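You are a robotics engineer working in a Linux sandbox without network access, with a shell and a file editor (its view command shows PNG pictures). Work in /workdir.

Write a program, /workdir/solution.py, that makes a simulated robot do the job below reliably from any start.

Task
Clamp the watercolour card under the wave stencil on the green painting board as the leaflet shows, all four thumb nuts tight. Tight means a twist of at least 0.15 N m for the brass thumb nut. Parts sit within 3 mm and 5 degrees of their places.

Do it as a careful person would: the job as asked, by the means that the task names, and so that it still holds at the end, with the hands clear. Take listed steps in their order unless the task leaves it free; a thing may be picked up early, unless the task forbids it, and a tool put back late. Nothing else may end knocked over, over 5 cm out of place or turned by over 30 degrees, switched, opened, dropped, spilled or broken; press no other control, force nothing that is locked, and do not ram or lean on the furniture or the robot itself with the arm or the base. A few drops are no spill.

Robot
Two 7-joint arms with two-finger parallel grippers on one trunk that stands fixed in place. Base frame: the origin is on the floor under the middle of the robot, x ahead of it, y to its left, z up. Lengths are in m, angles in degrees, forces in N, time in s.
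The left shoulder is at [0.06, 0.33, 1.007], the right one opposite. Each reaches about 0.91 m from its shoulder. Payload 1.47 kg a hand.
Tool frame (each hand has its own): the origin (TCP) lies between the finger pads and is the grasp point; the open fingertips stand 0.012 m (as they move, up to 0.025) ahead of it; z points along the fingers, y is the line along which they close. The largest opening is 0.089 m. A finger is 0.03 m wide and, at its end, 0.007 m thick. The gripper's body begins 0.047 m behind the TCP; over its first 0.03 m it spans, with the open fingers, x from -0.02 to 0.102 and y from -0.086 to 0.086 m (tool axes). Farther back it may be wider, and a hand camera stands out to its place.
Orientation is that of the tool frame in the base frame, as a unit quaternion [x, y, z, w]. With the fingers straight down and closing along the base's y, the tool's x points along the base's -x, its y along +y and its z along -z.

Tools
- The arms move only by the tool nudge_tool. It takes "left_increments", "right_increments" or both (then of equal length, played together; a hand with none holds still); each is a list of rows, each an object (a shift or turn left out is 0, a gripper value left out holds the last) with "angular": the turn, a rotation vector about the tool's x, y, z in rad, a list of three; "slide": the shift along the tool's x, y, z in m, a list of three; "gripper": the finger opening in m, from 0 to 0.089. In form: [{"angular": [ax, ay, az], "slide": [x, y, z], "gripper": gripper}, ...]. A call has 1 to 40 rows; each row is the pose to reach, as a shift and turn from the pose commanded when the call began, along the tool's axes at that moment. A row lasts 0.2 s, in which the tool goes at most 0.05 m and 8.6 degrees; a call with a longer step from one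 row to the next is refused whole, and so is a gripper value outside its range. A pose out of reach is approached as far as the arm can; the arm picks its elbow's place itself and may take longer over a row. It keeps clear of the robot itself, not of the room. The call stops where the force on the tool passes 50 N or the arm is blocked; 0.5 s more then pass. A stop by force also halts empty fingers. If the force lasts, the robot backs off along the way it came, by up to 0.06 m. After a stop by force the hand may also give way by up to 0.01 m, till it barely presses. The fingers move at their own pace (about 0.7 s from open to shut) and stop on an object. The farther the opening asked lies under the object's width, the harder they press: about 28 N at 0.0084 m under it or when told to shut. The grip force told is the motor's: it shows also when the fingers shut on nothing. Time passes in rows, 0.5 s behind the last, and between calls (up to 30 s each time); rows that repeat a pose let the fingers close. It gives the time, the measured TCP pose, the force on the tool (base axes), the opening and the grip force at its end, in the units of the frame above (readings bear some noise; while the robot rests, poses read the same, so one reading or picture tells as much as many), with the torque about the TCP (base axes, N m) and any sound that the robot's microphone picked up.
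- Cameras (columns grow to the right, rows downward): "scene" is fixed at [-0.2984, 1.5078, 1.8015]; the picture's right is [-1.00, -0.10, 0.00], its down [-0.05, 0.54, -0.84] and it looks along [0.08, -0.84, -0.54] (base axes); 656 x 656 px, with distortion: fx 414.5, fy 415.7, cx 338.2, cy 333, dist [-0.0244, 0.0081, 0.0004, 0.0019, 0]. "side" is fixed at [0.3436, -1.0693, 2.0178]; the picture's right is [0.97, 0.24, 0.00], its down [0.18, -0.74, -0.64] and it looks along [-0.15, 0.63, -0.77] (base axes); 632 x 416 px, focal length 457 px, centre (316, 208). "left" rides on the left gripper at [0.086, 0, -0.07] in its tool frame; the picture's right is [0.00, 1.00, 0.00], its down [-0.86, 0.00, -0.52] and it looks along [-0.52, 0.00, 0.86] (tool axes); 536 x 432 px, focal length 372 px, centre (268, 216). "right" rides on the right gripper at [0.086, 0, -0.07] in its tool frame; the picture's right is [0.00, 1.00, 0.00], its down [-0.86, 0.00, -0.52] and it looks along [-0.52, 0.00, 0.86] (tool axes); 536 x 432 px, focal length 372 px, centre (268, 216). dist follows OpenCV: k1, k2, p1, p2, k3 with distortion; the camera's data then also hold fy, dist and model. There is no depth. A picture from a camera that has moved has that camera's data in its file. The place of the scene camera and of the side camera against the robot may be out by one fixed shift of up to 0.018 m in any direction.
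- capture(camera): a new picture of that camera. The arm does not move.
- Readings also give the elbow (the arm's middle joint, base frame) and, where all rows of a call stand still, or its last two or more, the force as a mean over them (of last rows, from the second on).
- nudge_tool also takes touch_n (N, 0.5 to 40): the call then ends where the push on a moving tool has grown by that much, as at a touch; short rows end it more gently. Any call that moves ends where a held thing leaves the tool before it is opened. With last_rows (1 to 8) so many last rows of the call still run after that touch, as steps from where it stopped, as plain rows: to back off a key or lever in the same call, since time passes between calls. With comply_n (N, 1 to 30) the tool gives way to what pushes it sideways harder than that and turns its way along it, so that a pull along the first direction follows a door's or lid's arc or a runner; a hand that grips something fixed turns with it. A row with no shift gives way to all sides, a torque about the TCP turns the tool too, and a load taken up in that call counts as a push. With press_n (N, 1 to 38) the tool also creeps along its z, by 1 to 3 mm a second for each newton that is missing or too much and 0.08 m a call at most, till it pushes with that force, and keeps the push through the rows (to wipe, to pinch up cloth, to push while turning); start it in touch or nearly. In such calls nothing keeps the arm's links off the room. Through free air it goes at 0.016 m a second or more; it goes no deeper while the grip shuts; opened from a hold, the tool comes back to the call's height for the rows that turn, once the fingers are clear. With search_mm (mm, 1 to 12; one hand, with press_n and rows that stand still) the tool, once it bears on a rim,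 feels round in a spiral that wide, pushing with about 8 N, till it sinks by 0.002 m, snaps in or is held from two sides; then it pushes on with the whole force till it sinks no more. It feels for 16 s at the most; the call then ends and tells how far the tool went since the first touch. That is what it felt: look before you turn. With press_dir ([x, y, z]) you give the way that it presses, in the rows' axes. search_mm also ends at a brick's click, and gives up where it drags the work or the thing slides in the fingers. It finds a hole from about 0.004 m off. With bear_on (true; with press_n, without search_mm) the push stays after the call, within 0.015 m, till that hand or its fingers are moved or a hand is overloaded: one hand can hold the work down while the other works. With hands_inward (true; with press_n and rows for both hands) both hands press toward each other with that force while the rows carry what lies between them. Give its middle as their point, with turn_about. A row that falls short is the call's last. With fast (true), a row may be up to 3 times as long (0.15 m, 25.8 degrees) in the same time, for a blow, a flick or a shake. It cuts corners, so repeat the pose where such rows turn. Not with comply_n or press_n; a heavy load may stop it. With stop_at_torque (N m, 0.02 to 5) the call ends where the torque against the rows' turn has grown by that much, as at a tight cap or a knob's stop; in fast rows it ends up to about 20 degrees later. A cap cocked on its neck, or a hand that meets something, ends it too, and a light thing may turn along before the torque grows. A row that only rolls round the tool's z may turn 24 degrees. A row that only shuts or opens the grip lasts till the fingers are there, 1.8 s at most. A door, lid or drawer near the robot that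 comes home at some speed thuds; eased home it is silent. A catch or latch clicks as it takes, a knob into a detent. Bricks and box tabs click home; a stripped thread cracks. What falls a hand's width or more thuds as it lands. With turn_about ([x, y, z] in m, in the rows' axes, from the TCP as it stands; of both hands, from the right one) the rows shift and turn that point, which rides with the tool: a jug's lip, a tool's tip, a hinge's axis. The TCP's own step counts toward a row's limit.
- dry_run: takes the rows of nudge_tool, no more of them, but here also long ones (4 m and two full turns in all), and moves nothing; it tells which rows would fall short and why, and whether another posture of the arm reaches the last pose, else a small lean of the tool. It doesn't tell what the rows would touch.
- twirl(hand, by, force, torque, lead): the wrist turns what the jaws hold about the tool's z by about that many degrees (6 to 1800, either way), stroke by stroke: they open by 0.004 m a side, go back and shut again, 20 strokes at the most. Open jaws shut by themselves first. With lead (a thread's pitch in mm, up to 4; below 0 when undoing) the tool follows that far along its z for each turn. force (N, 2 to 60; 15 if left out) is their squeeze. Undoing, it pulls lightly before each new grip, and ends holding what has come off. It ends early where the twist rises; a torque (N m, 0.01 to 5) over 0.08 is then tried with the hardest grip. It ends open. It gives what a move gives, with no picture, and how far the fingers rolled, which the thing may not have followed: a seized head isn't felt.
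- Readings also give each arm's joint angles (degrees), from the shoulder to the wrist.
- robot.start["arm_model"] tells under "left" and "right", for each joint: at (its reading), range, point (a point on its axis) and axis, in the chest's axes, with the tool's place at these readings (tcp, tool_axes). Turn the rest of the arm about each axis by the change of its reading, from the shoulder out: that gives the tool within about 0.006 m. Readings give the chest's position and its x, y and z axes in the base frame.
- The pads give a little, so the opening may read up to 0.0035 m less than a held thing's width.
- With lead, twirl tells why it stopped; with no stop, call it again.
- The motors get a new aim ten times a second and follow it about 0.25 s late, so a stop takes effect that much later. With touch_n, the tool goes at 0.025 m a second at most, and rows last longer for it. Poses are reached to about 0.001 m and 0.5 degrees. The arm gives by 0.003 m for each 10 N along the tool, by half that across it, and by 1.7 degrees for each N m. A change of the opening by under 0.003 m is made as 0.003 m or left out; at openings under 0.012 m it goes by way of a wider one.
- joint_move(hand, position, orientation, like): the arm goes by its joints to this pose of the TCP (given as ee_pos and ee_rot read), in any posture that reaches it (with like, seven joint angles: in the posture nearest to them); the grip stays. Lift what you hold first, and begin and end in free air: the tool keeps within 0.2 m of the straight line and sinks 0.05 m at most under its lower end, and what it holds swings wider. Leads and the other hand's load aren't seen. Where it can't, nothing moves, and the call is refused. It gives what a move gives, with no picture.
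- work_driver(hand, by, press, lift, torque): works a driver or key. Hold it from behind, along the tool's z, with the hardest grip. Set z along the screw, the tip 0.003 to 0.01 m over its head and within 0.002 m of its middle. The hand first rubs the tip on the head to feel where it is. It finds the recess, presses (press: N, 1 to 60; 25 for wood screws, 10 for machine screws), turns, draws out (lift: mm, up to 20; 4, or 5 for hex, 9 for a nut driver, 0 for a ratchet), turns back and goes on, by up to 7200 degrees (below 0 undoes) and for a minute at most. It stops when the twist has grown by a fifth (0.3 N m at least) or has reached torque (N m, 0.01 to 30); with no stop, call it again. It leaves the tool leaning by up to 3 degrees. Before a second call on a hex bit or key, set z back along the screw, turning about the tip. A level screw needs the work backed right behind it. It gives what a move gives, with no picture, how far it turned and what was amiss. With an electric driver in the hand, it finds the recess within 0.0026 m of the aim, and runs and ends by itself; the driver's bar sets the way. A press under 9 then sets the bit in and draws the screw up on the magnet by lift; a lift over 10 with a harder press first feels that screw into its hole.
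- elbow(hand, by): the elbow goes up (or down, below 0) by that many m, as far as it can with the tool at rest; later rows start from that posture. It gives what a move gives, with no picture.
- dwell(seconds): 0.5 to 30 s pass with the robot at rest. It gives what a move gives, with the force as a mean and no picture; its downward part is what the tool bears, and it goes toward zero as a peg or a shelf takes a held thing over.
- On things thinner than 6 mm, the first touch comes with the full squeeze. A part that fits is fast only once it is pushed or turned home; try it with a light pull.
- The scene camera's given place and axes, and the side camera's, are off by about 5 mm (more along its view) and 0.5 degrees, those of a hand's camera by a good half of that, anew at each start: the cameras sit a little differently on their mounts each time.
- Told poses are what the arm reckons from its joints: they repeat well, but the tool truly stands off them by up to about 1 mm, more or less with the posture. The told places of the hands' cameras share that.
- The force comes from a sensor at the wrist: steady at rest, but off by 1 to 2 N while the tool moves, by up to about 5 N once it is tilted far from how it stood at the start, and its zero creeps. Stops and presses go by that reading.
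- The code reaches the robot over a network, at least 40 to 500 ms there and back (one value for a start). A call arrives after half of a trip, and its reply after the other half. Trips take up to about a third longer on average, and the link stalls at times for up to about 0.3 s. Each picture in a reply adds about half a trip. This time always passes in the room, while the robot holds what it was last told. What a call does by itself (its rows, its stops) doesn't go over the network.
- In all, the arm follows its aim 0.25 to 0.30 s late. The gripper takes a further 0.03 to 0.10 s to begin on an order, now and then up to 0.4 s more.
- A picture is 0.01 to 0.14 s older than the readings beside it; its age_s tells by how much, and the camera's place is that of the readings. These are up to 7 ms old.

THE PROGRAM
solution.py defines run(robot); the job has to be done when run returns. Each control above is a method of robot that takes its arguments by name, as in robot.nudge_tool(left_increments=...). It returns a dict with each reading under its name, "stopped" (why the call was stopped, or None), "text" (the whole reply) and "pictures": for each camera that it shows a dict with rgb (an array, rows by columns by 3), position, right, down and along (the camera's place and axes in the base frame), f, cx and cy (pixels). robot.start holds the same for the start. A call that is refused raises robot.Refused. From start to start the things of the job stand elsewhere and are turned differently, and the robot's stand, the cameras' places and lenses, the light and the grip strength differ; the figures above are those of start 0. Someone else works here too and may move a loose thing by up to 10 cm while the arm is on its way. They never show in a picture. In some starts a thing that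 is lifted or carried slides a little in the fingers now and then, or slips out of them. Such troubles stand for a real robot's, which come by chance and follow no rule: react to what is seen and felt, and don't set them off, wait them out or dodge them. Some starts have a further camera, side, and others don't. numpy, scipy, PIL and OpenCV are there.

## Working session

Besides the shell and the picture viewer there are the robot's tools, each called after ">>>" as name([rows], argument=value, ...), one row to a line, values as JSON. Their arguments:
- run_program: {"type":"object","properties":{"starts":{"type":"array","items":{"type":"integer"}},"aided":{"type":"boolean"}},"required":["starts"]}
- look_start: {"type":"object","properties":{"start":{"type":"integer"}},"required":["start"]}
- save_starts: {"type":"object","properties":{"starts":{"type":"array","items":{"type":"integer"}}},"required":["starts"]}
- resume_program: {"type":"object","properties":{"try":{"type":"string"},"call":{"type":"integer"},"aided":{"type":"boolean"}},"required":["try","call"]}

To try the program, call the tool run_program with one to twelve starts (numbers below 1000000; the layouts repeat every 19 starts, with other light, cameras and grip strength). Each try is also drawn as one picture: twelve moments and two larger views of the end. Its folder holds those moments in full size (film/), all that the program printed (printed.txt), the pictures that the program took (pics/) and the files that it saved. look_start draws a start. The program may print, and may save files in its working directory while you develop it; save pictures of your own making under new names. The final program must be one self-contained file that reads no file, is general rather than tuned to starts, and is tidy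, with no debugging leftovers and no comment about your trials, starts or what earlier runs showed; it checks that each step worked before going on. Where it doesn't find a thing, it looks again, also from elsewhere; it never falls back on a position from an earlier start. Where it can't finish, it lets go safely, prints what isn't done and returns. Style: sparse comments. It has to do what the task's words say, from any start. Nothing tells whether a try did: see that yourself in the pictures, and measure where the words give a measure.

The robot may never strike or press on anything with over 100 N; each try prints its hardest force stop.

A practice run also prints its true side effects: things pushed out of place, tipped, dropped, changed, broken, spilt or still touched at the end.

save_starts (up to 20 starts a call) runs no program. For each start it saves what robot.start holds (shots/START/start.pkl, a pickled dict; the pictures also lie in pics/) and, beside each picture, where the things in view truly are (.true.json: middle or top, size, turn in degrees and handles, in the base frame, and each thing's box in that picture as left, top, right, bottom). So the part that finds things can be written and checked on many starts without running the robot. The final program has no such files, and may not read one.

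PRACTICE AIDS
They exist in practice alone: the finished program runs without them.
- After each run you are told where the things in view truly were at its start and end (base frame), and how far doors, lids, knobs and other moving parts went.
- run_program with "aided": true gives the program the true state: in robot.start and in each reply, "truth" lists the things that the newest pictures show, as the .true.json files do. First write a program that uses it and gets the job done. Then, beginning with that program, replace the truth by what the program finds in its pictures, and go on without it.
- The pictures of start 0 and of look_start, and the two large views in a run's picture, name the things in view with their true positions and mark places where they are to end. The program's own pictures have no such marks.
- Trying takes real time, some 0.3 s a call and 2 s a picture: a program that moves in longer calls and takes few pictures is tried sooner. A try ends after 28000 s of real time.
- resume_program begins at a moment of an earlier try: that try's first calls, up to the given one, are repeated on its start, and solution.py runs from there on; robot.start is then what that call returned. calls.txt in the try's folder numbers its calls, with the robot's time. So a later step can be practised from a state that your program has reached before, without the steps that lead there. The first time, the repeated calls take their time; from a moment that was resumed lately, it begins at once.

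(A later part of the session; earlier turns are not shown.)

```bash
cd /workdir; mkdir -p tools view; cat > tools/summ.py <<'E'
import pickle,json,glob
for i in range(19):
    s=pickle.load(open(f'shots/{i}/start.pkl','rb'))
    print(i, s['left_ee_pos'], s['left_ee_rot'], s['right_ee_pos'], s['right_ee_rot'], s['chest position'], list(s['pictures']))
    t=json.load(open(f'shots/{i}/pics/000_scene.true.json'))
    for th in t['things']:
        print('    ', th['name'][:16].ljust(16), th['centre'], th['size'], th['yaw'], th['tilt'], th['foot_top_z'], {k:v for k,v in th.items() if k not in ('name','centre','size','yaw','tilt','foot_top_z','box')} or '')
E
python3 tools/summ.py
```

```text
0 [0.45, 0.1076, 1.0375] [-0.001, 1.0, 0.0, 0.0] [0.3244, -0.631, 0.9934] [0.0, 1.0, 0.0, 0.0] [0.0001, -0.0002, 1.0071] ['scene', 'right', 'left', 'side']
     green painting b [0.647, 0.035, 0.759] [0.19, 0.2, 0.038] -91.0 0 [0.74, 0.777] 
     stiff watercolou [0.689, 0.255, 0.806] [0.108, 0.14, 0.002] 173.0 88 [0.752, 0.86] 
     wave stencil     [0.568, 0.27, 0.767] [0.158, 0.152, 0.022] -97.0 0 [0.756, 0.778] 
     clamp bar        [0.535, -0.102, 0.745] [0.018, 0.144, 0.01] -79.0 0 [0.74, 0.75] 
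     clamp bar        [0.591, -0.182, 0.753] [0.018, 0.144, 0.01] -96.0 0 [0.748, 0.758] 
     brass thumb nut  [0.595, -0.322, 0.755] [0.026, 0.025, 0.014] -127.0 0 [0.748, 0.762] 
     brass thumb nut  [0.502, -0.26, 0.751] [0.026, 0.025, 0.014] 144.0 46 [0.734, 0.767] 
     brass thumb nut  [0.65, -0.331, 0.755] [0.026, 0.025, 0.014] 99.0 0 [0.748, 0.762] 
     brass thumb nut  [0.709, -0.264, 0.751] [0.026, 0.025, 0.014] -112.0 42 [0.736, 0.766] 
     stencil rest     [0.596, 0.267, 0.754] [0.19, 0.22, 0.028] -97.0 0 [0.74, 0.768] 
1 [0.3869, 0.0572, 1.0604] [-0.001, 1.0, -0.002, 0.0] [0.3697, -0.2777, 1.0848] [-0.001, 1.0, -0.001, -0.001] [0.0002, 0.0001, 1.0068] ['scene', 'right', 'left', 'side']
     green painting b [0.62, -0.065, 0.759] [0.19, 0.2, 0.038] 9.0 0 [0.74, 0.777] 
     stiff watercolou [0.711, 0.171, 0.806] [0.108, 0.14, 0.002] -178.0 88 [0.752, 0.86] 
     wave stencil     [0.589, 0.167, 0.767] [0.158, 0.152, 0.022] -88.0 0 [0.756, 0.778] 
     clamp bar        [0.561, -0.259, 0.753] [0.018, 0.144, 0.01] -85.0 0 [0.748, 0.758] 
     clamp bar        [0.621, -0.304, 0.753] [0.018, 0.144, 0.01] -88.0 0 [0.748, 0.758] 
     brass thumb nut  [0.486, -0.312, 0.747] [0.026, 0.025, 0.014] 2.0 0 [0.74, 0.754] 
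     brass thumb nut  [0.522, -0.374, 0.751] [0.026, 0.025, 0.014] 157.0 46 [0.734, 0.767] 
     brass thumb nut  [0.577, -0.376, 0.755] [0.026, 0.025, 0.014] 140.0 0 [0.748, 0.762] 
     brass thumb nut  [0.774, -0.376, 0.747] [0.026, 0.025, 0.014] -58.0 0 [0.74, 0.754] 
     stencil rest     [0.617, 0.168, 0.754] [0.19, 0.22, 0.028] -88.0 0 [0.74, 0.768] 
     clamp board      [0.622, -0.318, 0.744] [0.18, 0.19, 0.008] -88.0 0 [0.74, 0.748] 
2 [0.453, 0.0925, 0.9934] [-0.004, 1.0, -0.003, 0.0] [0.3998, -0.233, 1.0701] [-0.001, 1.0, 0.0, 0.0] [-0.0001, 0.0, 1.0068] ['scene', 'right', 'left', 'side']
     green painting b [0.544, -0.026, 0.759] [0.19, 0.2, 0.038] -52.0 0 [0.74, 0.777] 
     stiff watercolou [0.694, 0.225, 0.806] [0.108, 0.14, 0.002] -180.0 88 [0.752, 0.86] 
     wave stencil     [0.572, 0.225, 0.767] [0.158, 0.152, 0.022] -90.0 0 [0.756, 0.778] 
     clamp bar        [0.6, -0.199, 0.753] [0.018, 0.144, 0.01] -90.0 0 [0.748, 0.758] 
     clamp bar        [0.634, -0.245, 0.753] [0.018, 0.144, 0.01] 81.0 0 [0.748, 0.758] 
     brass thumb nut  [0.668, -0.38, 0.747] [0.026, 0.025, 0.014] -89.0 0 [0.74, 0.754] 
     brass thumb nut  [0.509, -0.279, 0.755] [0.026, 0.025, 0.014] -146.0 0 [0.748, 0.762] 
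     brass thumb nut  [0.511, -0.364, 0.749] [0.026, 0.025, 0.014] -72.0 15 [0.738, 0.76] 
     brass thumb nut  [0.827, -0.263, 0.747] [0.026, 0.025, 0.014] -34.0 0 [0.74, 0.754] 
     stencil rest     [0.6, 0.225, 0.754] [0.19, 0.22, 0.028] -90.0 0 [0.74, 0.768] 
     clamp board      [0.6, -0.265, 0.744] [0.18, 0.19, 0.008] -90.0 0 [0.74, 0.748] 
     painting board l [0.878, 0.104, 0.873] [0.42, 0.193, 0.265] -86.0 0 [0.74, 1.005] 
3 [0.3721, 0.1222, 1.0845] [-0.001, 1.0, 0.0, 0.0] [0.4185, -0.1971, 1.0715] [-0.001, 1.0, 0.0, 0.0] [-0.0001, 0.0, 1.007] ['scene', 'right', 'left', 'side']
     green painting b [0.674, 0.096, 0.759] [0.19, 0.2, 0.038] -10.0 0 [0.74, 0.777] 
     stiff watercolou [0.744, 0.325, 0.806] [0.108, 0.14, 0.002] -180.0 88 [0.752, 0.86] 
     wave stencil     [0.622, 0.325, 0.767] [0.158, 0.152, 0.022] -90.0 0 [0.756, 0.778] 
     clamp bar        [0.679, -0.125, 0.753] [0.018, 0.144, 0.01] -102.0 0 [0.748, 0.758] 
     clamp bar        [0.668, -0.176, 0.753] [0.018, 0.144, 0.01] -102.0 0 [0.748, 0.758] 
     brass thumb nut  [0.712, -0.272, 0.755] [0.026, 0.025, 0.014] -59.0 0 [0.748, 0.762] 
     brass thumb nut  [0.534, -0.268, 0.747] [0.026, 0.025, 0.014] 12.0 0 [0.74, 0.754] 
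     brass thumb nut  [0.564, -0.166, 0.749] [0.026, 0.025, 0.014] 147.0 15 [0.738, 0.76] 
     brass thumb nut  [0.73, -0.056, 0.747] [0.026, 0.025, 0.014] 74.0 0 [0.74, 0.754] 
     clamp board      [0.665, -0.189, 0.744] [0.18, 0.19, 0.008] -102.0 0 [0.74, 0.748] 
4 [0.4422, 0.1361, 0.9973] [-0.001, 1.0, 0.001, 0.0] [0.4422, -0.2294, 0.9848] [0.0, 1.0, 0.0, 0.0] [-0.0, 0.0, 1.0071] ['scene', 'right', 'left', 'side']
     green painting b [0.572, 0.101, 0.759] [0.19, 0.2, 0.038] 94.0 0 [0.74, 0.777] 
     stiff watercolou [0.694, 0.325, 0.806] [0.108, 0.14, 0.002] -180.0 88 [0.752, 0.86] 
     wave stencil     [0.572, 0.325, 0.767] [0.158, 0.152, 0.022] -90.0 0 [0.756, 0.778] 
     clamp bar        [0.554, -0.12, 0.753] [0.018, 0.144, 0.01] -86.0 0 [0.748, 0.758] 
     clamp bar        [0.557, -0.172, 0.753] [0.018, 0.144, 0.01] -86.0 0 [0.748, 0.758] 
     brass thumb nut  [0.612, -0.046, 0.747] [0.026, 0.025, 0.014] -86.0 0 [0.74, 0.754] 
     brass thumb nut  [0.627, -0.27, 0.755] [0.026, 0.025, 0.014] 9.0 0 [0.748, 0.762] 
     brass thumb nut  [0.563, -0.05, 0.747] [0.026, 0.025, 0.014] -47.0 0 [0.74, 0.754] 
     brass thumb nut  [0.721, -0.264, 0.747] [0.026, 0.025, 0.014] 45.0 0 [0.74, 0.754] 
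     clamp board      [0.558, -0.186, 0.744] [0.18, 0.19, 0.008] -86.0 0 [0.74, 0.748] 
     stencil rest     [0.6, 0.325, 0.754] [0.19, 0.22, 0.028] -90.0 0 [0.74, 0.768] 
     large blue pan   [0.697, -0.382, 0.748] [0.026, 0.038, 0.016] -88.0 0 [0.74, 0.756] 
     large red pan    [0.697, -0.442, 0.748] [0.026, 0.038, 0.016] -94.0 0 [0.74, 0.756] 
     large pink pan   [0.77, -0.382, 0.748] [0.026, 0.038, 0.016] -84.0 0 [0.74, 0.756] 
     large green pan  [0.697, -0.502, 0.748] [0.026, 0.038, 0.016] -84.0 0 [0.74, 0.756] 
5 [0.3892, 0.0437, 1.0887] [-0.001, 1.0, 0.0, 0.0] [0.478, -0.2827, 1.0176] [0.0, 1.0, 0.0, 0.0] [0.0001, -0.0, 1.0071] ['scene', 'right', 'left', 'side']
     green painting b [0.703, -0.054, 0.759] [0.19, 0.2, 0.038] -98.0 0 [0.74, 0.777] 
     stiff watercolou [0.763, 0.168, 0.806] [0.108, 0.14, 0.002] 177.0 88 [0.752, 0.86] 
     wave stencil     [0.641, 0.173, 0.767] [0.158, 0.152, 0.022] -93.0 0 [0.756, 0.778] 
     clamp bar        [0.607, -0.209, 0.75] [0.018, 0.144, 0.01] 71.0 10 [0.74, 0.761] 
     clamp bar        [0.536, -0.339, 0.745] [0.018, 0.144, 0.01] -174.0 0 [0.74, 0.75] 
     brass thumb nut  [0.588, -0.43, 0.747] [0.026, 0.025, 0.014] -87.0 0 [0.74, 0.754] 
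     brass thumb nut  [0.635, -0.292, 0.755] [0.026, 0.025, 0.014] -11.0 0 [0.748, 0.762] 
     brass thumb nut  [0.654, -0.431, 0.747] [0.026, 0.025, 0.014] 50.0 0 [0.74, 0.754] 
     brass thumb nut  [0.741, -0.247, 0.755] [0.026, 0.025, 0.014] 44.0 0 [0.748, 0.762] 
     clamp board      [0.65, -0.315, 0.744] [0.18, 0.19, 0.008] -90.0 0 [0.74, 0.748] 
6 [0.4197, 0.1954, 1.0523] [0.0, 1.0, 0.0, 0.0] [0.4067, -0.2202, 1.0443] [0.0, 1.0, -0.001, 0.0] [0.0, 0.0001, 1.0069] ['scene', 'right', 'left', 'side']
     green painting b [0.591, 0.041, 0.759] [0.19, 0.2, 0.038] -91.0 0 [0.74, 0.777] 
     stiff watercolou [0.674, 0.262, 0.806] [0.108, 0.14, 0.002] 173.0 88 [0.752, 0.86] 
     wave stencil     [0.553, 0.277, 0.767] [0.158, 0.152, 0.022] -97.0 0 [0.756, 0.778] 
     clamp bar        [0.497, -0.117, 0.749] [0.018, 0.144, 0.01] -77.0 29 [0.74, 0.757] 
     clamp bar        [0.6, -0.201, 0.753] [0.018, 0.144, 0.01] -90.0 0 [0.748, 0.758] 
     brass thumb nut  [0.485, -0.23, 0.747] [0.026, 0.025, 0.014] -138.0 0 [0.74, 0.754] 
     brass thumb nut  [0.639, -0.102, 0.747] [0.026, 0.025, 0.014] -124.0 0 [0.74, 0.754] 
     brass thumb nut  [0.644, -0.253, 0.755] [0.026, 0.025, 0.014] -22.0 0 [0.748, 0.762] 
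     brass thumb nut  [0.763, -0.169, 0.747] [0.026, 0.025, 0.014] -62.0 0 [0.74, 0.754] 
     clamp board      [0.6, -0.215, 0.744] [0.18, 0.19, 0.008] -90.0 0 [0.74, 0.748] 
     stencil rest     [0.581, 0.273, 0.754] [0.19, 0.22, 0.028] -97.0 0 [0.74, 0.768] 
7 [0.3829, 0.0798, 1.0828] [-0.001, 1.0, 0.0, -0.001] [0.4558, -0.3413, 0.9966] [0.0, 1.0, 0.0, 0.001] [0.0, -0.0, 1.007] ['scene', 'right', 'left', 'side']
     green painting b [0.684, -0.023, 0.759] [0.19, 0.2, 0.038] 152.0 0 [0.74, 0.777] 
     stiff watercolou [0.794, 0.225, 0.806] [0.108, 0.14, 0.002] -180.0 88 [0.752, 0.86] 
     wave stencil     [0.672, 0.225, 0.767] [0.158, 0.152, 0.022] -90.0 0 [0.756, 0.778] 
     clamp bar        [0.757, -0.327, 0.753] [0.018, 0.144, 0.01] 2.0 0 [0.748, 0.758] 
     clamp bar        [0.582, -0.367, 0.745] [0.018, 0.144, 0.01] -180.0 0 [0.74, 0.75] 
     brass thumb nut  [0.657, -0.379, 0.751] [0.026, 0.025, 0.014] -63.0 50 [0.735, 0.768] 
     brass thumb nut  [0.709, -0.293, 0.755] [0.026, 0.025, 0.014] 163.0 0 [0.748, 0.762] 
     brass thumb nut  [0.586, -0.255, 0.747] [0.026, 0.025, 0.014] -125.0 0 [0.74, 0.754] 
     brass thumb nut  [0.807, -0.207, 0.749] [0.026, 0.025, 0.014] -24.0 14 [0.738, 0.76] 
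     clamp board      [0.705, -0.281, 0.744] [0.18, 0.19, 0.008] -88.0 0 [0.74, 0.748] 
     large blue pan   [0.797, -0.482, 0.748] [0.026, 0.038, 0.016] -88.0 0 [0.74, 0.756] 
8 [0.4514, 0.1026, 1.0293] [-0.001, 1.0, 0.0, 0.0] [0.4648, -0.239, 0.9987] [0.001, 1.0, 0.0, -0.001] [0.0001, 0.0001, 1.0069] ['scene', 'right', 'left', 'side']
     green painting b [0.512, 0.056, 0.759] [0.19, 0.2, 0.038] 177.0 0 [0.74, 0.777] 
     stiff watercolou [0.694, 0.275, 0.806] [0.108, 0.14, 0.002] -180.0 88 [0.752, 0.86] 
     wave stencil     [0.572, 0.275, 0.767] [0.158, 0.152, 0.022] -90.0 0 [0.756, 0.778] 
     clamp bar        [0.6, -0.149, 0.753] [0.018, 0.144, 0.01] -90.0 0 [0.748, 0.758] 
     clamp bar        [0.666, -0.248, 0.753] [0.018, 0.144, 0.01] 180.0 0 [0.748, 0.758] 
     brass thumb nut  [0.483, -0.16, 0.747] [0.026, 0.025, 0.014] -97.0 0 [0.74, 0.754] 
     brass thumb nut  [0.602, -0.314, 0.749] [0.026, 0.025, 0.014] -15.0 14 [0.738, 0.759] 
     brass thumb nut  [0.505, -0.333, 0.747] [0.026, 0.025, 0.014] 179.0 0 [0.74, 0.754] 
     brass thumb nut  [0.781, -0.236, 0.747] [0.026, 0.025, 0.014] 2.0 0 [0.74, 0.754] 
     clamp board      [0.6, -0.215, 0.744] [0.18, 0.19, 0.008] -90.0 0 [0.74, 0.748] 
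     stencil rest     [0.6, 0.275, 0.754] [0.19, 0.22, 0.028] -90.0 0 [0.74, 0.768] 
     large blue pan   [0.697, -0.432, 0.748] [0.026, 0.038, 0.016] -88.0 0 [0.74, 0.756] 
     large red pan    [0.697, -0.492, 0.748] [0.026, 0.038, 0.016] -94.0 0 [0.74, 0.756] 
     large pink pan   [0.77, -0.432, 0.748] [0.026, 0.038, 0.016] -84.0 0 [0.74, 0.756] 
9 [0.373, 0.1189, 1.0897] [0.001, 1.0, -0.001, -0.001] [0.3894, -0.2498, 1.0587] [-0.002, 1.0, 0.0, 0.0] [-0.0, -0.0001, 1.0072] ['scene', 'right', 'left', 'side']
     green painting b [0.549, 0.023, 0.759] [0.19, 0.2, 0.038] -115.0 0 [0.74, 0.777] 
     stiff watercolou [0.677, 0.27, 0.806] [0.108, 0.14, 0.002] 177.0 88 [0.752, 0.86] 
     wave stencil     [0.555, 0.277, 0.767] [0.158, 0.152, 0.022] -93.0 0 [0.756, 0.778] 
     clamp bar        [0.6, -0.149, 0.753] [0.018, 0.144, 0.01] -90.0 0 [0.748, 0.758] 
     clamp bar        [0.6, -0.201, 0.753] [0.018, 0.144, 0.01] -90.0 0 [0.748, 0.758] 
     brass thumb nut  [0.542, -0.334, 0.747] [0.026, 0.025, 0.014] -119.0 0 [0.74, 0.754] 
     brass thumb nut  [0.632, -0.331, 0.747] [0.026, 0.025, 0.014] 72.0 0 [0.74, 0.754] 
     brass thumb nut  [0.499, -0.269, 0.751] [0.026, 0.025, 0.014] 63.0 50 [0.733, 0.769] 
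     brass thumb nut  [0.762, -0.149, 0.747] [0.026, 0.025, 0.014] 4.0 0 [0.74, 0.754] 
     clamp board      [0.6, -0.215, 0.744] [0.18, 0.19, 0.008] -90.0 0 [0.74, 0.748] 
     stencil rest     [0.583, 0.275, 0.754] [0.19, 0.22, 0.028] -93.0 0 [0.74, 0.768] 
10 [0.4423, 0.1362, 1.0083] [0.0, 1.0, 0.0, 0.0] [0.39, -0.2482, 1.087] [-0.001, 1.0, -0.001, 0.0] [-0.0, 0.0002, 1.0071] ['scene', 'right', 'left', 'side']
     green painting b [0.611, 0.028, 0.759] [0.19, 0.2, 0.038] 123.0 0 [0.74, 0.777] 
     stiff watercolou [0.686, 0.274, 0.806] [0.108, 0.14, 0.002] 180.0 88 [0.752, 0.86] 
     wave stencil     [0.564, 0.275, 0.767] [0.158, 0.152, 0.022] -90.0 0 [0.756, 0.778] 
     clamp bar        [0.587, -0.146, 0.753] [0.018, 0.144, 0.01] -90.0 0 [0.748, 0.758] 
     clamp bar        [0.514, -0.195, 0.753] [0.018, 0.144, 0.01] -88.0 0 [0.748, 0.758] 
     brass thumb nut  [0.499, -0.293, 0.755] [0.026, 0.025, 0.014] 156.0 0 [0.748, 0.762] 
     brass thumb nut  [0.637, -0.197, 0.755] [0.026, 0.025, 0.014] 63.0 0 [0.748, 0.762] 
     brass thumb nut  [0.666, -0.34, 0.747] [0.026, 0.025, 0.014] 106.0 0 [0.74, 0.754] 
     brass thumb nut  [0.846, -0.253, 0.747] [0.026, 0.025, 0.014] 17.0 0 [0.74, 0.754] 
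     stencil rest     [0.592, 0.274, 0.754] [0.19, 0.22, 0.028] -90.0 0 [0.74, 0.768] 
     clamp board      [0.587, -0.212, 0.744] [0.18, 0.19, 0.008] -90.0 0 [0.74, 0.748] 
11 [0.4428, 0.2629, 1.0516] [-0.001, 1.0, 0.0, 0.0] [0.438, -0.15, 0.9973] [0.0, 1.0, 0.001, 0.0] [0.0001, -0.0001, 1.0069] ['scene', 'right', 'left', 'side']
     green painting b [0.647, 0.122, 0.759] [0.19, 0.2, 0.038] 90.0 0 [0.74, 0.777] 
     stiff watercolou [0.687, 0.366, 0.806] [0.108, 0.14, 0.002] -172.0 88 [0.752, 0.86] 
     wave stencil     [0.566, 0.349, 0.767] [0.158, 0.152, 0.022] -82.0 0 [0.756, 0.778] 
     clamp bar        [0.481, -0.119, 0.745] [0.018, 0.144, 0.01] 174.0 0 [0.74, 0.75] 
     clamp bar        [0.631, -0.09, 0.753] [0.018, 0.144, 0.01] -63.0 0 [0.748, 0.758] 
     brass thumb nut  [0.563, -0.229, 0.747] [0.026, 0.025, 0.014] -25.0 0 [0.74, 0.754] 
     brass thumb nut  [0.658, -0.234, 0.747] [0.026, 0.025, 0.014] 99.0 0 [0.74, 0.754] 
     brass thumb nut  [0.566, -0.171, 0.755] [0.026, 0.025, 0.014] 118.0 0 [0.748, 0.762] 
     brass thumb nut  [0.746, -0.059, 0.747] [0.026, 0.025, 0.014] -21.0 0 [0.74, 0.754] 
     clamp board      [0.609, -0.117, 0.744] [0.18, 0.19, 0.008] -90.0 0 [0.74, 0.748] 
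     stencil rest     [0.594, 0.353, 0.754] [0.19, 0.22, 0.028] -82.0 0 [0.74, 0.768] 
     large blue pan   [0.697, -0.332, 0.748] [0.026, 0.038, 0.016] -88.0 0 [0.74, 0.756] 
     large red pan    [0.697, -0.392, 0.748] [0.026, 0.038, 0.016] -94.0 0 [0.74, 0.756] 
12 [0.4461, 0.1225, 1.0525] [0.0, 1.0, 0.0, 0.0] [0.4114, -0.2121, 1.0513] [0.0, 1.0, 0.0, 0.001] [-0.0001, -0.0, 1.0071] ['scene', 'right', 'left', 'side']
     green painting b [0.642, 0.032, 0.759] [0.19, 0.2, 0.038] -84.0 0 [0.74, 0.777] 
     stiff watercolou [0.711, 0.255, 0.806] [0.108, 0.14, 0.002] 175.0 88 [0.752, 0.86] 
     wave stencil     [0.59, 0.266, 0.767] [0.158, 0.152, 0.022] -95.0 0 [0.756, 0.778] 
     clamp bar        [0.481, -0.135, 0.751] [0.018, 0.144, 0.01] 99.0 5 [0.74, 0.762] 
     clamp bar        [0.652, -0.118, 0.751] [0.018, 0.144, 0.01] 105.0 14 [0.74, 0.763] 
     brass thumb nut  [0.634, -0.225, 0.755] [0.026, 0.025, 0.014] -177.0 0 [0.748, 0.762] 
     brass thumb nut  [0.623, -0.295, 0.755] [0.026, 0.025, 0.014] -101.0 0 [0.748, 0.762] 
     brass thumb nut  [0.514, -0.333, 0.747] [0.026, 0.025, 0.014] 22.0 0 [0.74, 0.754] 
     brass thumb nut  [0.75, -0.24, 0.747] [0.026, 0.025, 0.014] 55.0 0 [0.74, 0.754] 
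     clamp board      [0.6, -0.215, 0.744] [0.18, 0.19, 0.008] -90.0 0 [0.74, 0.748] 
     stencil rest     [0.618, 0.263, 0.754] [0.19, 0.22, 0.028] -95.0 0 [0.74, 0.768] 
13 [0.3887, 0.0439, 1.0481] [0.0, 1.0, 0.0, 0.001] [0.3994, -0.2348, 1.0603] [-0.001, 1.0, 0.0, 0.002] [-0.0001, 0.0, 1.007] ['scene', 'right', 'left', 'side']
     green painting b [0.531, -0.005, 0.759] [0.19, 0.2, 0.038] -76.0 0 [0.74, 0.777] 
     stiff watercolou [0.694, 0.225, 0.806] [0.108, 0.14, 0.002] -180.0 88 [0.752, 0.86] 
     wave stencil     [0.572, 0.225, 0.767] [0.158, 0.152, 0.022] -90.0 0 [0.756, 0.778] 
     clamp bar        [0.592, -0.177, 0.753] [0.018, 0.144, 0.01] -61.0 0 [0.748, 0.758] 
     clamp bar        [0.481, -0.252, 0.751] [0.018, 0.144, 0.01] 84.0 5 [0.74, 0.762] 
     brass thumb nut  [0.641, -0.333, 0.755] [0.026, 0.025, 0.014] 69.0 0 [0.748, 0.762] 
     brass thumb nut  [0.558, -0.375, 0.747] [0.026, 0.025, 0.014] 169.0 0 [0.74, 0.754] 
     brass thumb nut  [0.633, -0.384, 0.747] [0.026, 0.025, 0.014] -121.0 0 [0.74, 0.754] 
     brass thumb nut  [0.714, -0.301, 0.747] [0.026, 0.025, 0.014] 102.0 0 [0.74, 0.754] 
     clamp board      [0.6, -0.265, 0.744] [0.18, 0.19, 0.008] -90.0 0 [0.74, 0.748] 
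     stencil rest     [0.6, 0.225, 0.754] [0.19, 0.22, 0.028] -90.0 0 [0.74, 0.768] 
14 [0.4331, 0.1629, 1.0625] [-0.001, 1.0, 0.0, 0.0] [0.3999, -0.2328, 1.0644] [-0.002, 1.0, -0.001, 0.002] [0.0001, 0.0002, 1.0071] ['scene', 'right', 'left', 'side']
     green painting b [0.654, 0.038, 0.759] [0.19, 0.2, 0.038] -96.0 0 [0.74, 0.777] 
     stiff watercolou [0.701, 0.276, 0.806] [0.108, 0.14, 0.002] -179.0 88 [0.752, 0.86] 
     wave stencil     [0.579, 0.275, 0.767] [0.158, 0.152, 0.022] -89.0 0 [0.756, 0.778] 
     clamp bar        [0.595, -0.177, 0.753] [0.018, 0.144, 0.01] -93.0 0 [0.748, 0.758] 
     clamp bar        [0.501, -0.283, 0.753] [0.018, 0.144, 0.01] -159.0 0 [0.748, 0.758] 
     brass thumb nut  [0.594, -0.328, 0.755] [0.026, 0.025, 0.014] 126.0 0 [0.748, 0.762] 
     brass thumb nut  [0.59, -0.109, 0.747] [0.026, 0.025, 0.014] 0.0 0 [0.74, 0.754] 
     brass thumb nut  [0.621, -0.276, 0.755] [0.026, 0.025, 0.014] 60.0 0 [0.748, 0.762] 
     brass thumb nut  [0.691, -0.276, 0.751] [0.026, 0.025, 0.014] 2.0 46 [0.737, 0.766] 
     clamp board      [0.591, -0.243, 0.744] [0.18, 0.19, 0.008] -93.0 0 [0.74, 0.748] 
     stencil rest     [0.607, 0.275, 0.754] [0.19, 0.22, 0.028] -89.0 0 [0.74, 0.768] 
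15 [0.4432, 0.1321, 0.9923] [0.001, 1.0, 0.001, -0.001] [0.4944, -0.2304, 0.9919] [-0.001, 1.0, 0.0, 0.0] [0.0, 0.0002, 1.0072] ['scene', 'right', 'left', 'side']
     green painting b [0.652, 0.026, 0.759] [0.19, 0.2, 0.038] -85.0 0 [0.74, 0.777] 
     stiff watercolou [0.703, 0.252, 0.806] [0.108, 0.14, 0.002] 173.0 88 [0.752, 0.86] 
     wave stencil     [0.582, 0.267, 0.767] [0.158, 0.152, 0.022] -97.0 0 [0.756, 0.778] 
     clamp bar        [0.641, -0.33, 0.745] [0.018, 0.144, 0.01] 93.0 0 [0.74, 0.75] 
     clamp bar        [0.494, -0.166, 0.751] [0.018, 0.144, 0.01] 151.0 9 [0.74, 0.763] 
     brass thumb nut  [0.624, -0.268, 0.755] [0.026, 0.025, 0.014] 74.0 0 [0.748, 0.762] 
     brass thumb nut  [0.665, -0.192, 0.755] [0.026, 0.025, 0.014] 128.0 0 [0.748, 0.762] 
     brass thumb nut  [0.613, -0.119, 0.752] [0.026, 0.025, 0.014] 1.0 54 [0.738, 0.766] 
     brass thumb nut  [0.739, -0.163, 0.747] [0.026, 0.025, 0.014] -138.0 0 [0.74, 0.754] 
     clamp board      [0.6, -0.215, 0.744] [0.18, 0.19, 0.008] -90.0 0 [0.74, 0.748] 
     stencil rest     [0.61, 0.263, 0.754] [0.19, 0.22, 0.028] -97.0 0 [0.74, 0.768] 
     large blue pan   [0.697, -0.432, 0.748] [0.026, 0.038, 0.016] -88.0 0 [0.74, 0.756] 
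     large red pan    [0.697, -0.492, 0.748] [0.026, 0.038, 0.016] -94.0 0 [0.74, 0.756] 
     large pink pan   [0.77, -0.432, 0.748] [0.026, 0.038, 0.016] -84.0 0 [0.74, 0.756] 
16 [0.3698, 0.1292, 1.0857] [0.0, 1.0, 0.0, 0.0] [0.4356, -0.252, 1.0086] [0.0, 1.0, 0.0, 0.0] [0.0, -0.0001, 1.0069] ['scene', 'right', 'left', 'side']
     green painting b [0.539, 0.029, 0.759] [0.19, 0.2, 0.038] 5.0 0 [0.74, 0.777] 
     stiff watercolou [0.706, 0.261, 0.806] [0.108, 0.14, 0.002] -180.0 88 [0.752, 0.86] 
     wave stencil     [0.584, 0.261, 0.767] [0.158, 0.152, 0.022] -90.0 0 [0.756, 0.778] 
     clamp bar        [0.55, -0.209, 0.753] [0.018, 0.144, 0.01] 2.0 0 [0.748, 0.758] 
     clamp bar        [0.668, -0.212, 0.753] [0.018, 0.144, 0.01] -97.0 0 [0.748, 0.758] 
     brass thumb nut  [0.483, -0.17, 0.747] [0.026, 0.025, 0.014] 131.0 0 [0.74, 0.754] 
     brass thumb nut  [0.616, -0.28, 0.755] [0.026, 0.025, 0.014] 58.0 0 [0.748, 0.762] 
     brass thumb nut  [0.487, -0.234, 0.747] [0.026, 0.025, 0.014] -100.0 0 [0.74, 0.754] 
     brass thumb nut  [0.706, -0.095, 0.747] [0.026, 0.025, 0.014] 17.0 0 [0.74, 0.754] 
     clamp board      [0.614, -0.223, 0.744] [0.18, 0.19, 0.008] -88.0 0 [0.74, 0.748] 
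     large blue pan   [0.697, -0.432, 0.748] [0.026, 0.038, 0.016] -88.0 0 [0.74, 0.756] 
     large red pan    [0.697, -0.492, 0.748] [0.026, 0.038, 0.016] -94.0 0 [0.74, 0.756] 
     stencil rest     [0.612, 0.261, 0.754] [0.19, 0.22, 0.028] -90.0 0 [0.74, 0.768] 
17 [0.4154, 0.2038, 1.0589] [0.0, 1.0, 0.0, 0.0] [0.3414, -0.6149, 1.03] [0.0, 1.0, 0.0, 0.0] [0.0001, 0.0, 1.007] ['scene', 'right', 'left', 'side']
     green painting b [0.662, 0.095, 0.759] [0.19, 0.2, 0.038] 95.0 0 [0.74, 0.777] 
     stiff watercolou [0.717, 0.314, 0.806] [0.108, 0.14, 0.002] -178.0 88 [0.752, 0.86] 
     wave stencil     [0.595, 0.311, 0.767] [0.158, 0.152, 0.022] -88.0 0 [0.756, 0.778] 
     clamp bar        [0.538, -0.08, 0.749] [0.018, 0.144, 0.01] -84.0 37 [0.74, 0.759] 
     clamp bar        [0.67, -0.263, 0.753] [0.018, 0.144, 0.01] -84.0 0 [0.748, 0.758] 
     brass thumb nut  [0.553, -0.154, 0.755] [0.026, 0.025, 0.014] -31.0 0 [0.748, 0.762] 
     brass thumb nut  [0.664, -0.202, 0.755] [0.026, 0.025, 0.014] -159.0 0 [0.748, 0.762] 
     brass thumb nut  [0.486, -0.156, 0.747] [0.026, 0.025, 0.014] -83.0 0 [0.74, 0.754] 
     brass thumb nut  [0.761, -0.198, 0.747] [0.026, 0.025, 0.014] 98.0 0 [0.74, 0.754] 
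     stencil rest     [0.623, 0.312, 0.754] [0.19, 0.22, 0.028] -88.0 0 [0.74, 0.768] 
18 [0.4581, 0.0671, 0.9886] [-0.001, 1.0, 0.0, 0.0] [0.4279, -0.3125, 1.0099] [-0.001, 1.0, 0.0, 0.0] [0.0001, 0.0001, 1.0071] ['scene', 'right', 'left', 'side']
     green painting b [0.647, -0.022, 0.759] [0.19, 0.2, 0.038] -94.0 0 [0.74, 0.777] 
     stiff watercolou [0.688, 0.204, 0.806] [0.108, 0.14, 0.002] 168.0 88 [0.752, 0.86] 
     wave stencil     [0.569, 0.229, 0.767] [0.158, 0.152, 0.022] -102.0 0 [0.756, 0.778] 
     clamp bar        [0.552, -0.15, 0.745] [0.018, 0.144, 0.01] 90.0 0 [0.74, 0.75] 
     clamp bar        [0.512, -0.325, 0.753] [0.018, 0.144, 0.01] 94.0 0 [0.748, 0.758] 
     brass thumb nut  [0.627, -0.365, 0.751] [0.026, 0.025, 0.014] 21.0 43 [0.734, 0.768] 
     brass thumb nut  [0.593, -0.213, 0.755] [0.026, 0.025, 0.014] 155.0 0 [0.748, 0.762] 
     brass thumb nut  [0.502, -0.195, 0.755] [0.026, 0.025, 0.014] -178.0 0 [0.748, 0.762] 
     brass thumb nut  [0.755, -0.366, 0.747] [0.026, 0.025, 0.014] 148.0 0 [0.74, 0.754] 
     clamp board      [0.595, -0.267, 0.744] [0.18, 0.19, 0.008] -90.0 0 [0.74, 0.748] 
     stencil rest     [0.596, 0.223, 0.754] [0.19, 0.22, 0.028] -102.0 0 [0.74, 0.768] 
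     large blue pan   [0.697, -0.482, 0.748] [0.026, 0.038, 0.016] -88.0 0 [0.74, 0.756] 
     large red pan    [0.697, -0.542, 0.748] [0.026, 0.038, 0.016] -94.0 0 [0.74, 0.756] 
```

```bash
cd /workdir; cat > tools/mont.py <<'E'
import sys,cv2,numpy as np
def mont(files,cols,out,scale=1.0,labels=None):
    ims=[cv2.imread(f) if isinstance(f,str) else f for f in files]
    if scale!=1: ims=[cv2.resize(i,None,fx=scale,fy=scale,interpolation=cv2.INTER_CUBIC if scale>1 else cv2.INTER_AREA) for i in ims]
    h=max(i.shape[0] for i in ims); w=max(i.shape[1] for i in ims)
    rows=(len(ims)+cols-1)//cols
    M=np.zeros((rows*h,cols*w,3),np.uint8)
    for k,i in enumerate(ims):
        r,c=divmod(k,cols); M[r*h:r*h+i.shape[0],c*w:c*w+i.shape[1]]=i
        lab=labels[k] if labels else (files[k][-28:] if isinstance(files[k],str) else str(k))
        cv2.putText(M,lab,(c*w+3,r*h+14),cv2.FONT_HERSHEY_SIMPLEX,0.45,(0,255,255),1)
    cv2.imwrite(out,M)
if __name__=='__main__':
    mont(sys.argv[4:],int(sys.argv[2]),sys.argv[1],float(sys.argv[3]))
E
python3 tools/mont.py view/a.png 3 1 $(for i in 1 2 3 4 5 6 7 8 9; do echo shots/$i/pics/000_left.png; done); python3 tools/mont.py view/b.png 3 1 $(for i in 1 2 3 4 5 6 7 8 9; do echo shots/$i/pics/000_right.png; done)
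```

```text
(no output)
```

View /workdir/view/a.png

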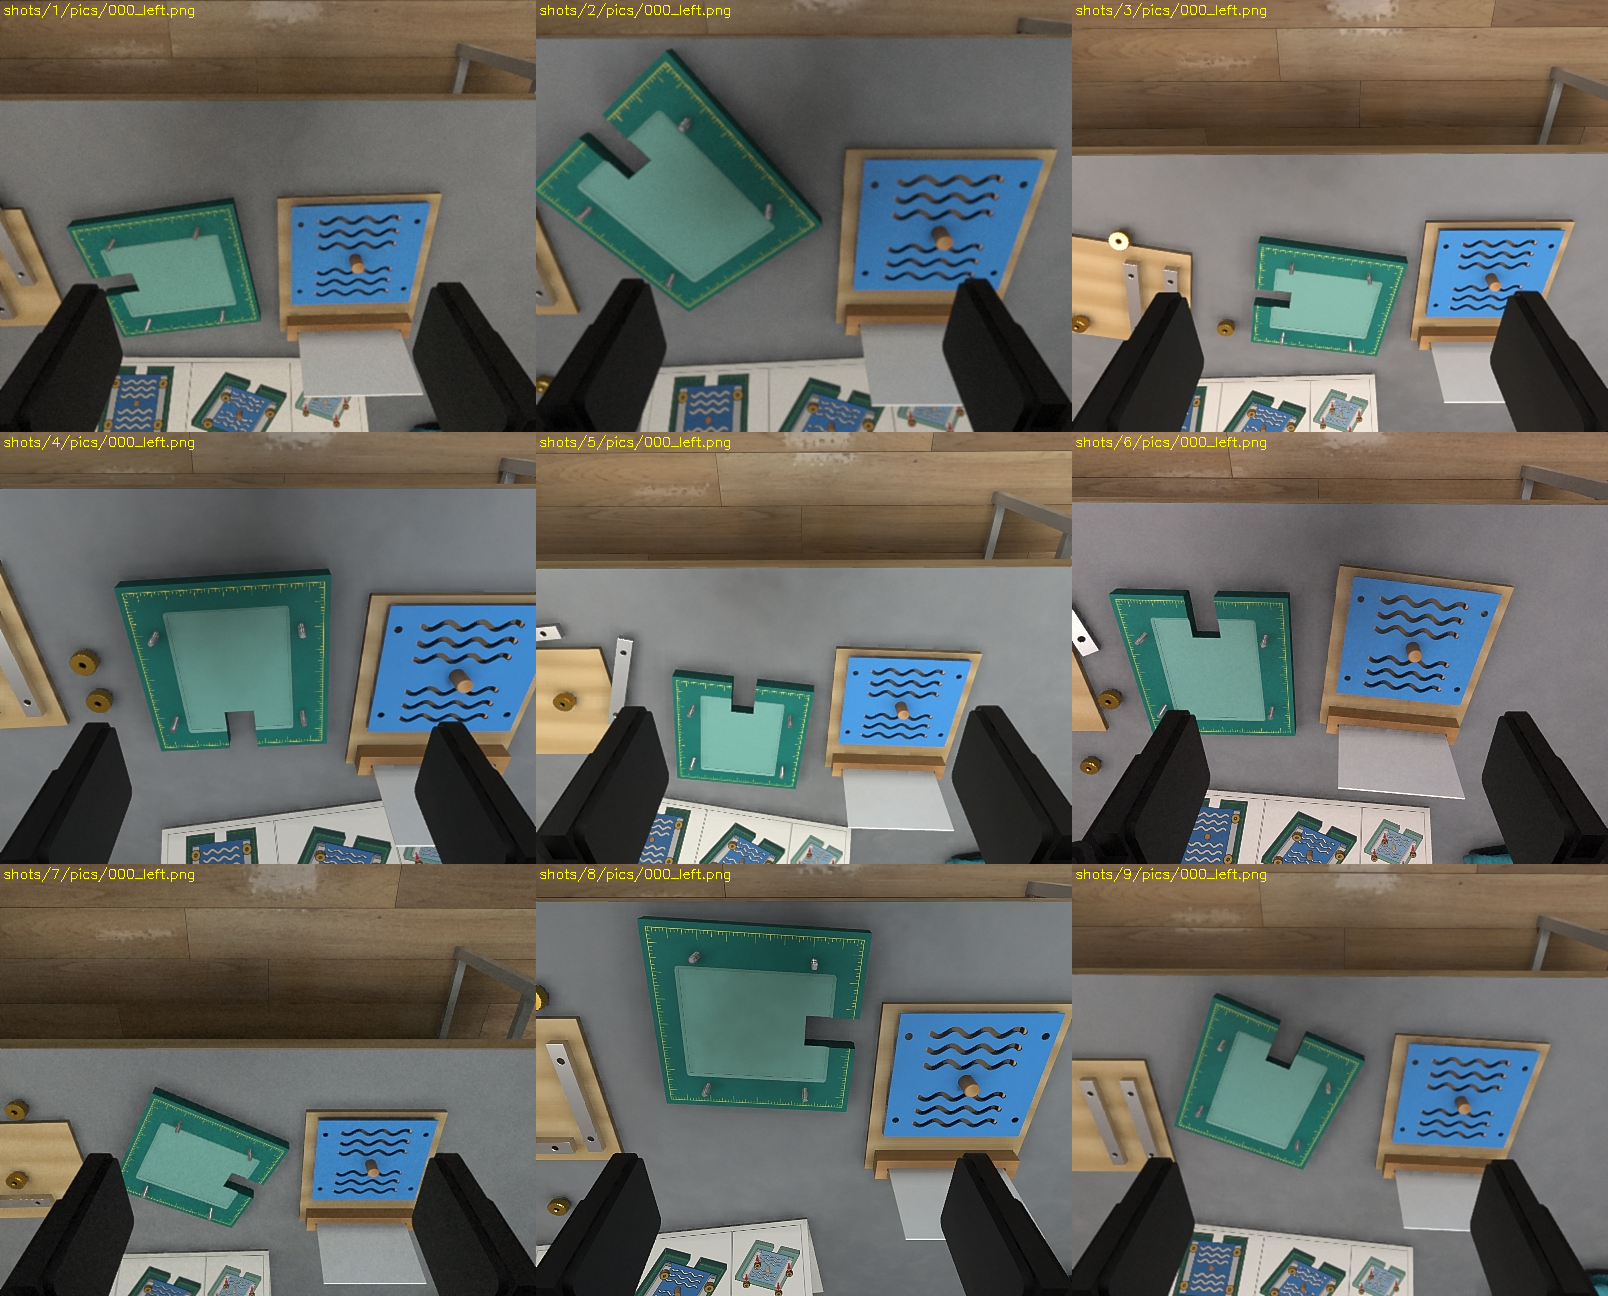

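View /workdir/view/b.png

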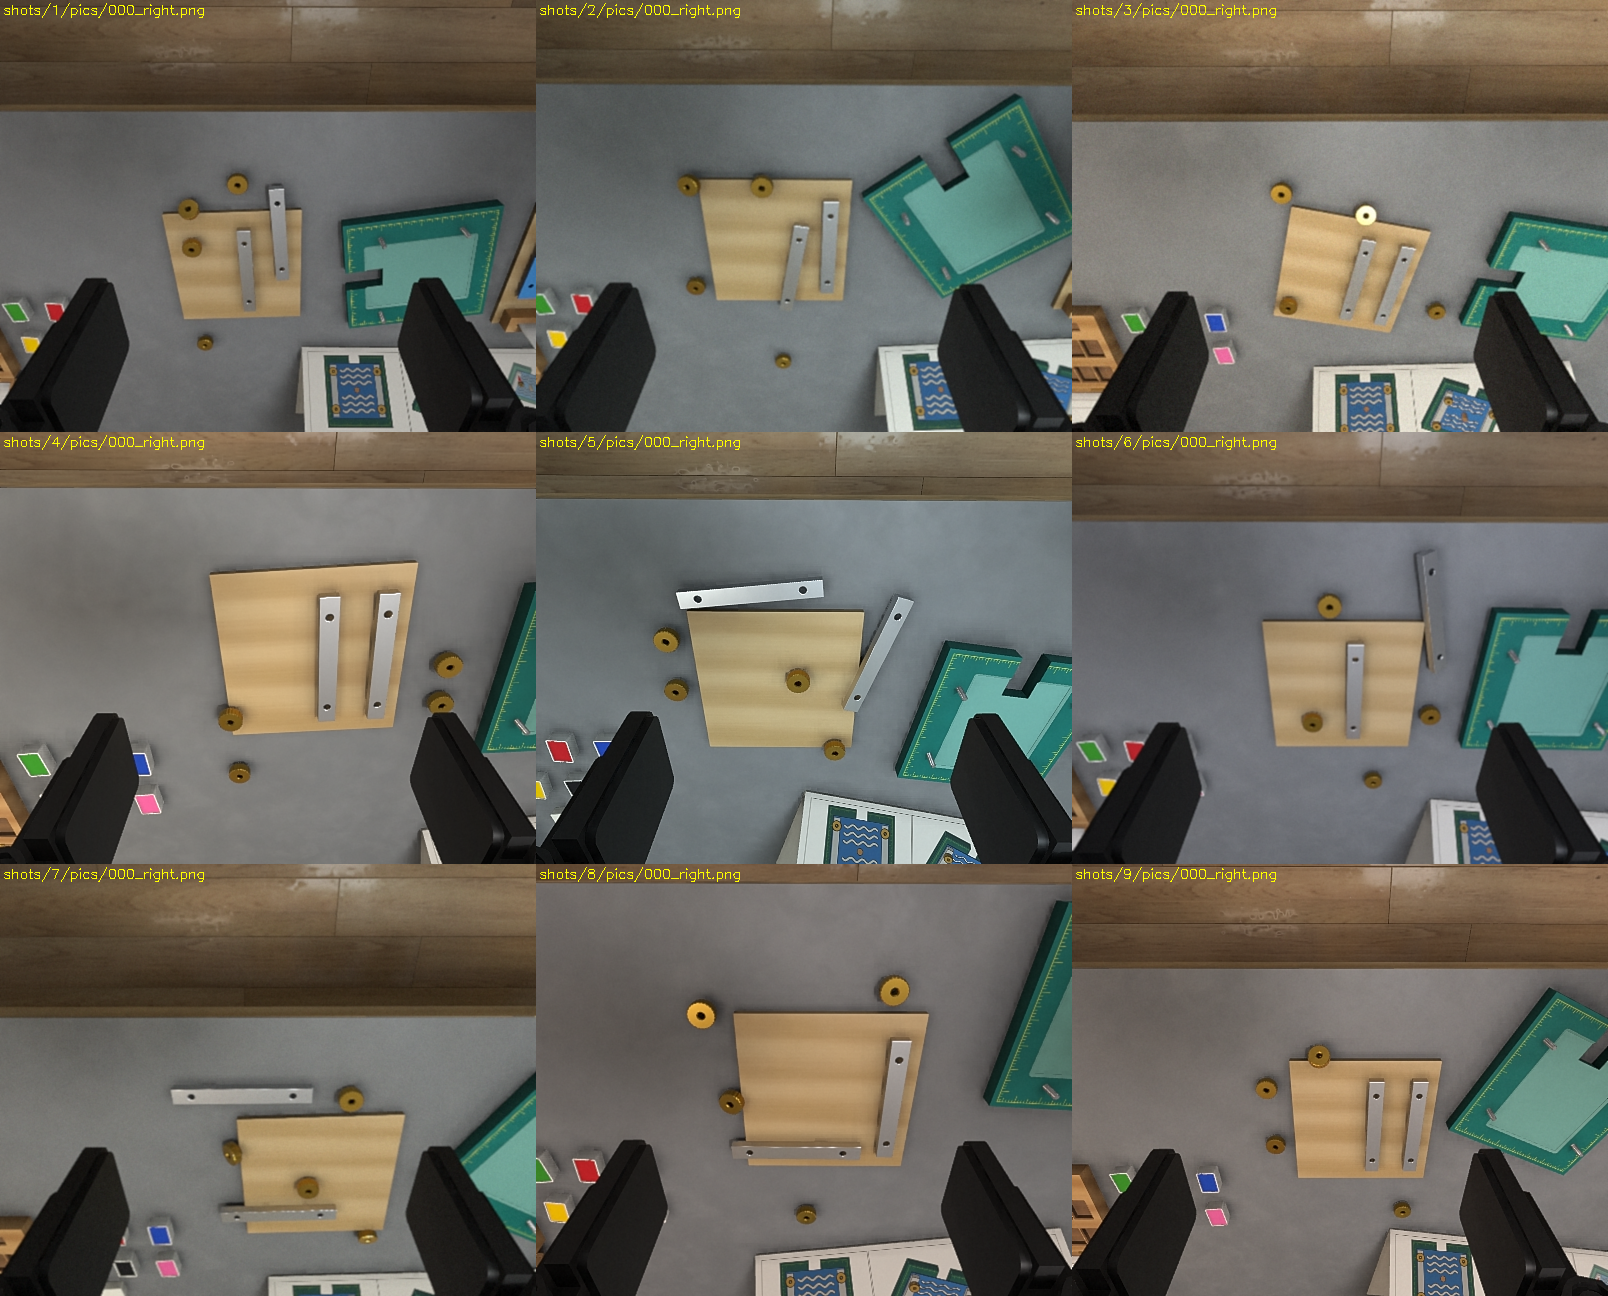

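```bash
cd /workdir; cat > tools/lib0.py <<'E'
import numpy as np, time, pickle
from scipy.spatial.transform import Rotation as Rot
def down(yaw=0.0, pitch=0.0):
    R0=np.array([[-1,0,0],[0,1,0],[0,0,-1.0]])
    return Rot.from_euler('z',yaw,degrees=True).as_matrix()@Rot.from_euler('y',-pitch,degrees=True).as_matrix()@R0
class Arm:
    def __init__(s,robot,hand):
        s.r=robot; s.h=hand; s.last=robot.start
        s.p=np.array(robot.start[hand+'_ee_pos']); s.R=Rot.from_quat(robot.start[hand+'_ee_rot']).as_matrix()
    def upd(s,rep):
        s.last=rep
        s.mp=np.array(rep[s.h+'_ee_pos']); s.mR=Rot.from_quat(rep[s.h+'_ee_rot']).as_matrix()
    def go(s,p,R=None,grip=None,step=0.04,astep=7,hold=0,**kw):
        R=s.R if R is None else R
        d=s.R.T@(np.array(p)-s.p); a=Rot.from_matrix(s.R.T@R).as_rotvec()
        n=max(1,int(np.ceil(max(np.linalg.norm(d)/step,np.degrees(np.linalg.norm(a))/astep))))
        rows=[dict(slide=list(d*k/n),angular=list(a*k/n)) for k in list(range(1,n+1))+[n]*hold]
        if grip is not None:
            for r in rows: r['gripper']=grip
        rep=s.r.nudge_tool(**{s.h+'_increments':rows},**kw)
        s.upd(rep)
        if rep['stopped']: s.p,s.R=s.mp,s.mR; print('stopped',rep['stopped'])
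        else: s.p,s.R=np.array(p,float),R
        return rep
E
cat tools/lib0.py > solution.py; cat >> solution.py <<'E'
def run(robot):
    L=Arm(robot,'left')
    t=time.time()
    rep=L.go([0.60,0.1,1.05],down(0,25))
    print(rep['text'], rep.keys(), rep['pictures'].keys())
    for y in (0.2,0.1,0.0):
      for z,x in ((1.02,0.72),(0.92,0.68)):
        rep=L.go([x,y,z],down(0,25))
        print(rep['left_ee_pos'],rep['time_s'])
    rep=robot.capture(camera='left')
    print(rep['text'], rep.keys(), rep['pictures'].keys())
E
```

```text
(no output)
```

>>> run_program(starts=[2], aided=true)

```text
start 2: the program ran to its end; ended at 13 s after 8 calls; force stops 0; side effects: none; picture: runs/002_start2/film.png
truly, at the start (base frame, m): green painting board middle [0.544, -0.026, 0.759], turned -52.0 degrees; stiff watercolour card middle [0.694, 0.225, 0.806], turned -180.0 degrees; wave stencil middle [0.572, 0.225, 0.767], turned -90.0 degrees; clamp bar middle [0.6, -0.199, 0.753], turned -90.0 degrees; clamp bar middle [0.634, -0.245, 0.753], turned 81.0 degrees; brass thumb nut middle [0.668, -0.38, 0.747], turned -89.0 degrees; brass thumb nut middle [0.509, -0.279, 0.755], turned -146.0 degrees; brass thumb nut middle [0.511, -0.364, 0.749], turned -72.0 degrees; brass thumb nut middle [0.827, -0.263, 0.747], turned -34.0 degrees; stencil rest middle [0.6, 0.225, 0.754], turned -90.0 degrees; clamp board middle [0.6, -0.265, 0.744], turned -90.0 degrees; painting board leaflet middle [0.878, 0.104, 0.873], turned -86.0 degrees
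truly, at the end (base frame, m): green painting board middle [0.544, -0.026, 0.759], turned -52.0 degrees; stiff watercolour card middle [0.694, 0.225, 0.806], turned -180.0 degrees; wave stencil middle [0.572, 0.225, 0.767], turned -90.0 degrees; clamp bar middle [0.6, -0.199, 0.753], turned -90.0 degrees; clamp bar middle [0.634, -0.245, 0.753], turned 81.0 degrees; brass thumb nut middle [0.668, -0.38, 0.747], turned -89.0 degrees; brass thumb nut middle [0.509, -0.279, 0.755], turned -146.0 degrees; brass thumb nut middle [0.511, -0.364, 0.749], turned -72.0 degrees; brass thumb nut middle [0.827, -0.263, 0.747], turned -34.0 degrees; painting board leaflet middle [0.878, 0.104, 0.873], turned -86.0 degrees; stencil rest middle [0.6, 0.225, 0.754], turned -90.0 degrees; clamp board middle [0.6, -0.265, 0.744], turned -90.0 degrees
time_s: 1.7
left_ee_pos: [0.6002, 0.0994, 1.0496]
left_ee_rot: [0.001, 0.977, 0.0, 0.216]
left_contact_force: [-0.2, -0.1, -0.2]
left_moment: [0.01, -0.04, 0.02]
left_gripper_width: 0.0889
left_finger_force: 0.0
left_joint angles: [25.2, 4.5, 1.2, 106.1, -14.7, 47.8, -145.9]
left_elbow: [0.128, 0.2971, 1.2949]
right_ee_pos: [0.3999, -0.233, 1.0701]
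right_ee_rot: [-0.001, 1.0, 0.0, 0.0]
right_contact_force: [0.0, 0.1, 0.0]
right_moment: [0.0, 0.0, 0.0]
right_gripper_width: 0.0889
right_finger_force: 0.1
right_joint angles: [76.9, -38.1, -43.6, 122.2, -25.3, 87.6, -138.9]
right_elbow: [0.061, -0.4851, 1.2609]
left joints allow a turn about the tool's z of: [30.0, -320.0]
chest position: [-0.0001, 0.0, 1.0068]
chest axes: [[1.0, 0.0, 0.0], [0.0, 1.0, 0.0], [0.0, 0.0, 1.0]] dict_keys(['stopped', 'text', 'time_s', 'left_ee_pos', 'left_ee_rot', 'left_contact_force', 'left_moment', 'left_gripper_width', 'left_finger_force', 'left_joint angles', 'left_elbow', 'right_ee_pos', 'right_ee_rot', 'right_contact_force', 'right_moment', 'right_gripper_width', 'right_finger_force', 'right_joint angles', 'right_elbow', "left joints allow a turn about the tool's z of", 'chest position', 'chest axes', 'truth', 'pictures']) dict_keys([])
[0.7204, 0.1985, 1.0203] 3.9
[0.6808, 0.1998, 0.9201] 5.9
[0.7205, 0.0989, 1.0195] 7.4
[0.68, 0.0993, 0.9191] 8.8
[0.7203, 0.0003, 1.02] 11.1
[0.6797, -0.0004, 0.9188] 13.2
taken dict_keys(['stopped', 'text', 'taken', 'truth', 'pictures']) dict_keys(['left'])
```

```bash
cd /workdir; ls -R runs/002_start2; cat runs/002_start2/calls.txt | cut -c1-300
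```

```text
runs/002_start2:
calls.txt
film
film.png
pics
printed.txt
solution.py

runs/002_start2/film:
00_0s.png
01_0s.png
02_6s.png
03_6s.png
04_6s.png
05_6s.png
06_11s.png
07_11s.png
08_11s.png
09_11s.png
10_13s.png
11_13s.png

runs/002_start2/pics:
000_left.json
000_left.png
000_right.json
000_right.png
000_scene.json
000_scene.png
000_side.json
000_side.png
010_left.json
010_left.png
1 1.7 s nudge_tool
2 3.9 s nudge_tool
3 5.9 s nudge_tool
4 7.4 s nudge_tool
5 8.8 s nudge_tool
6 11.1 s nudge_tool
7 13.2 s nudge_tool
8 13.3 s capture
```

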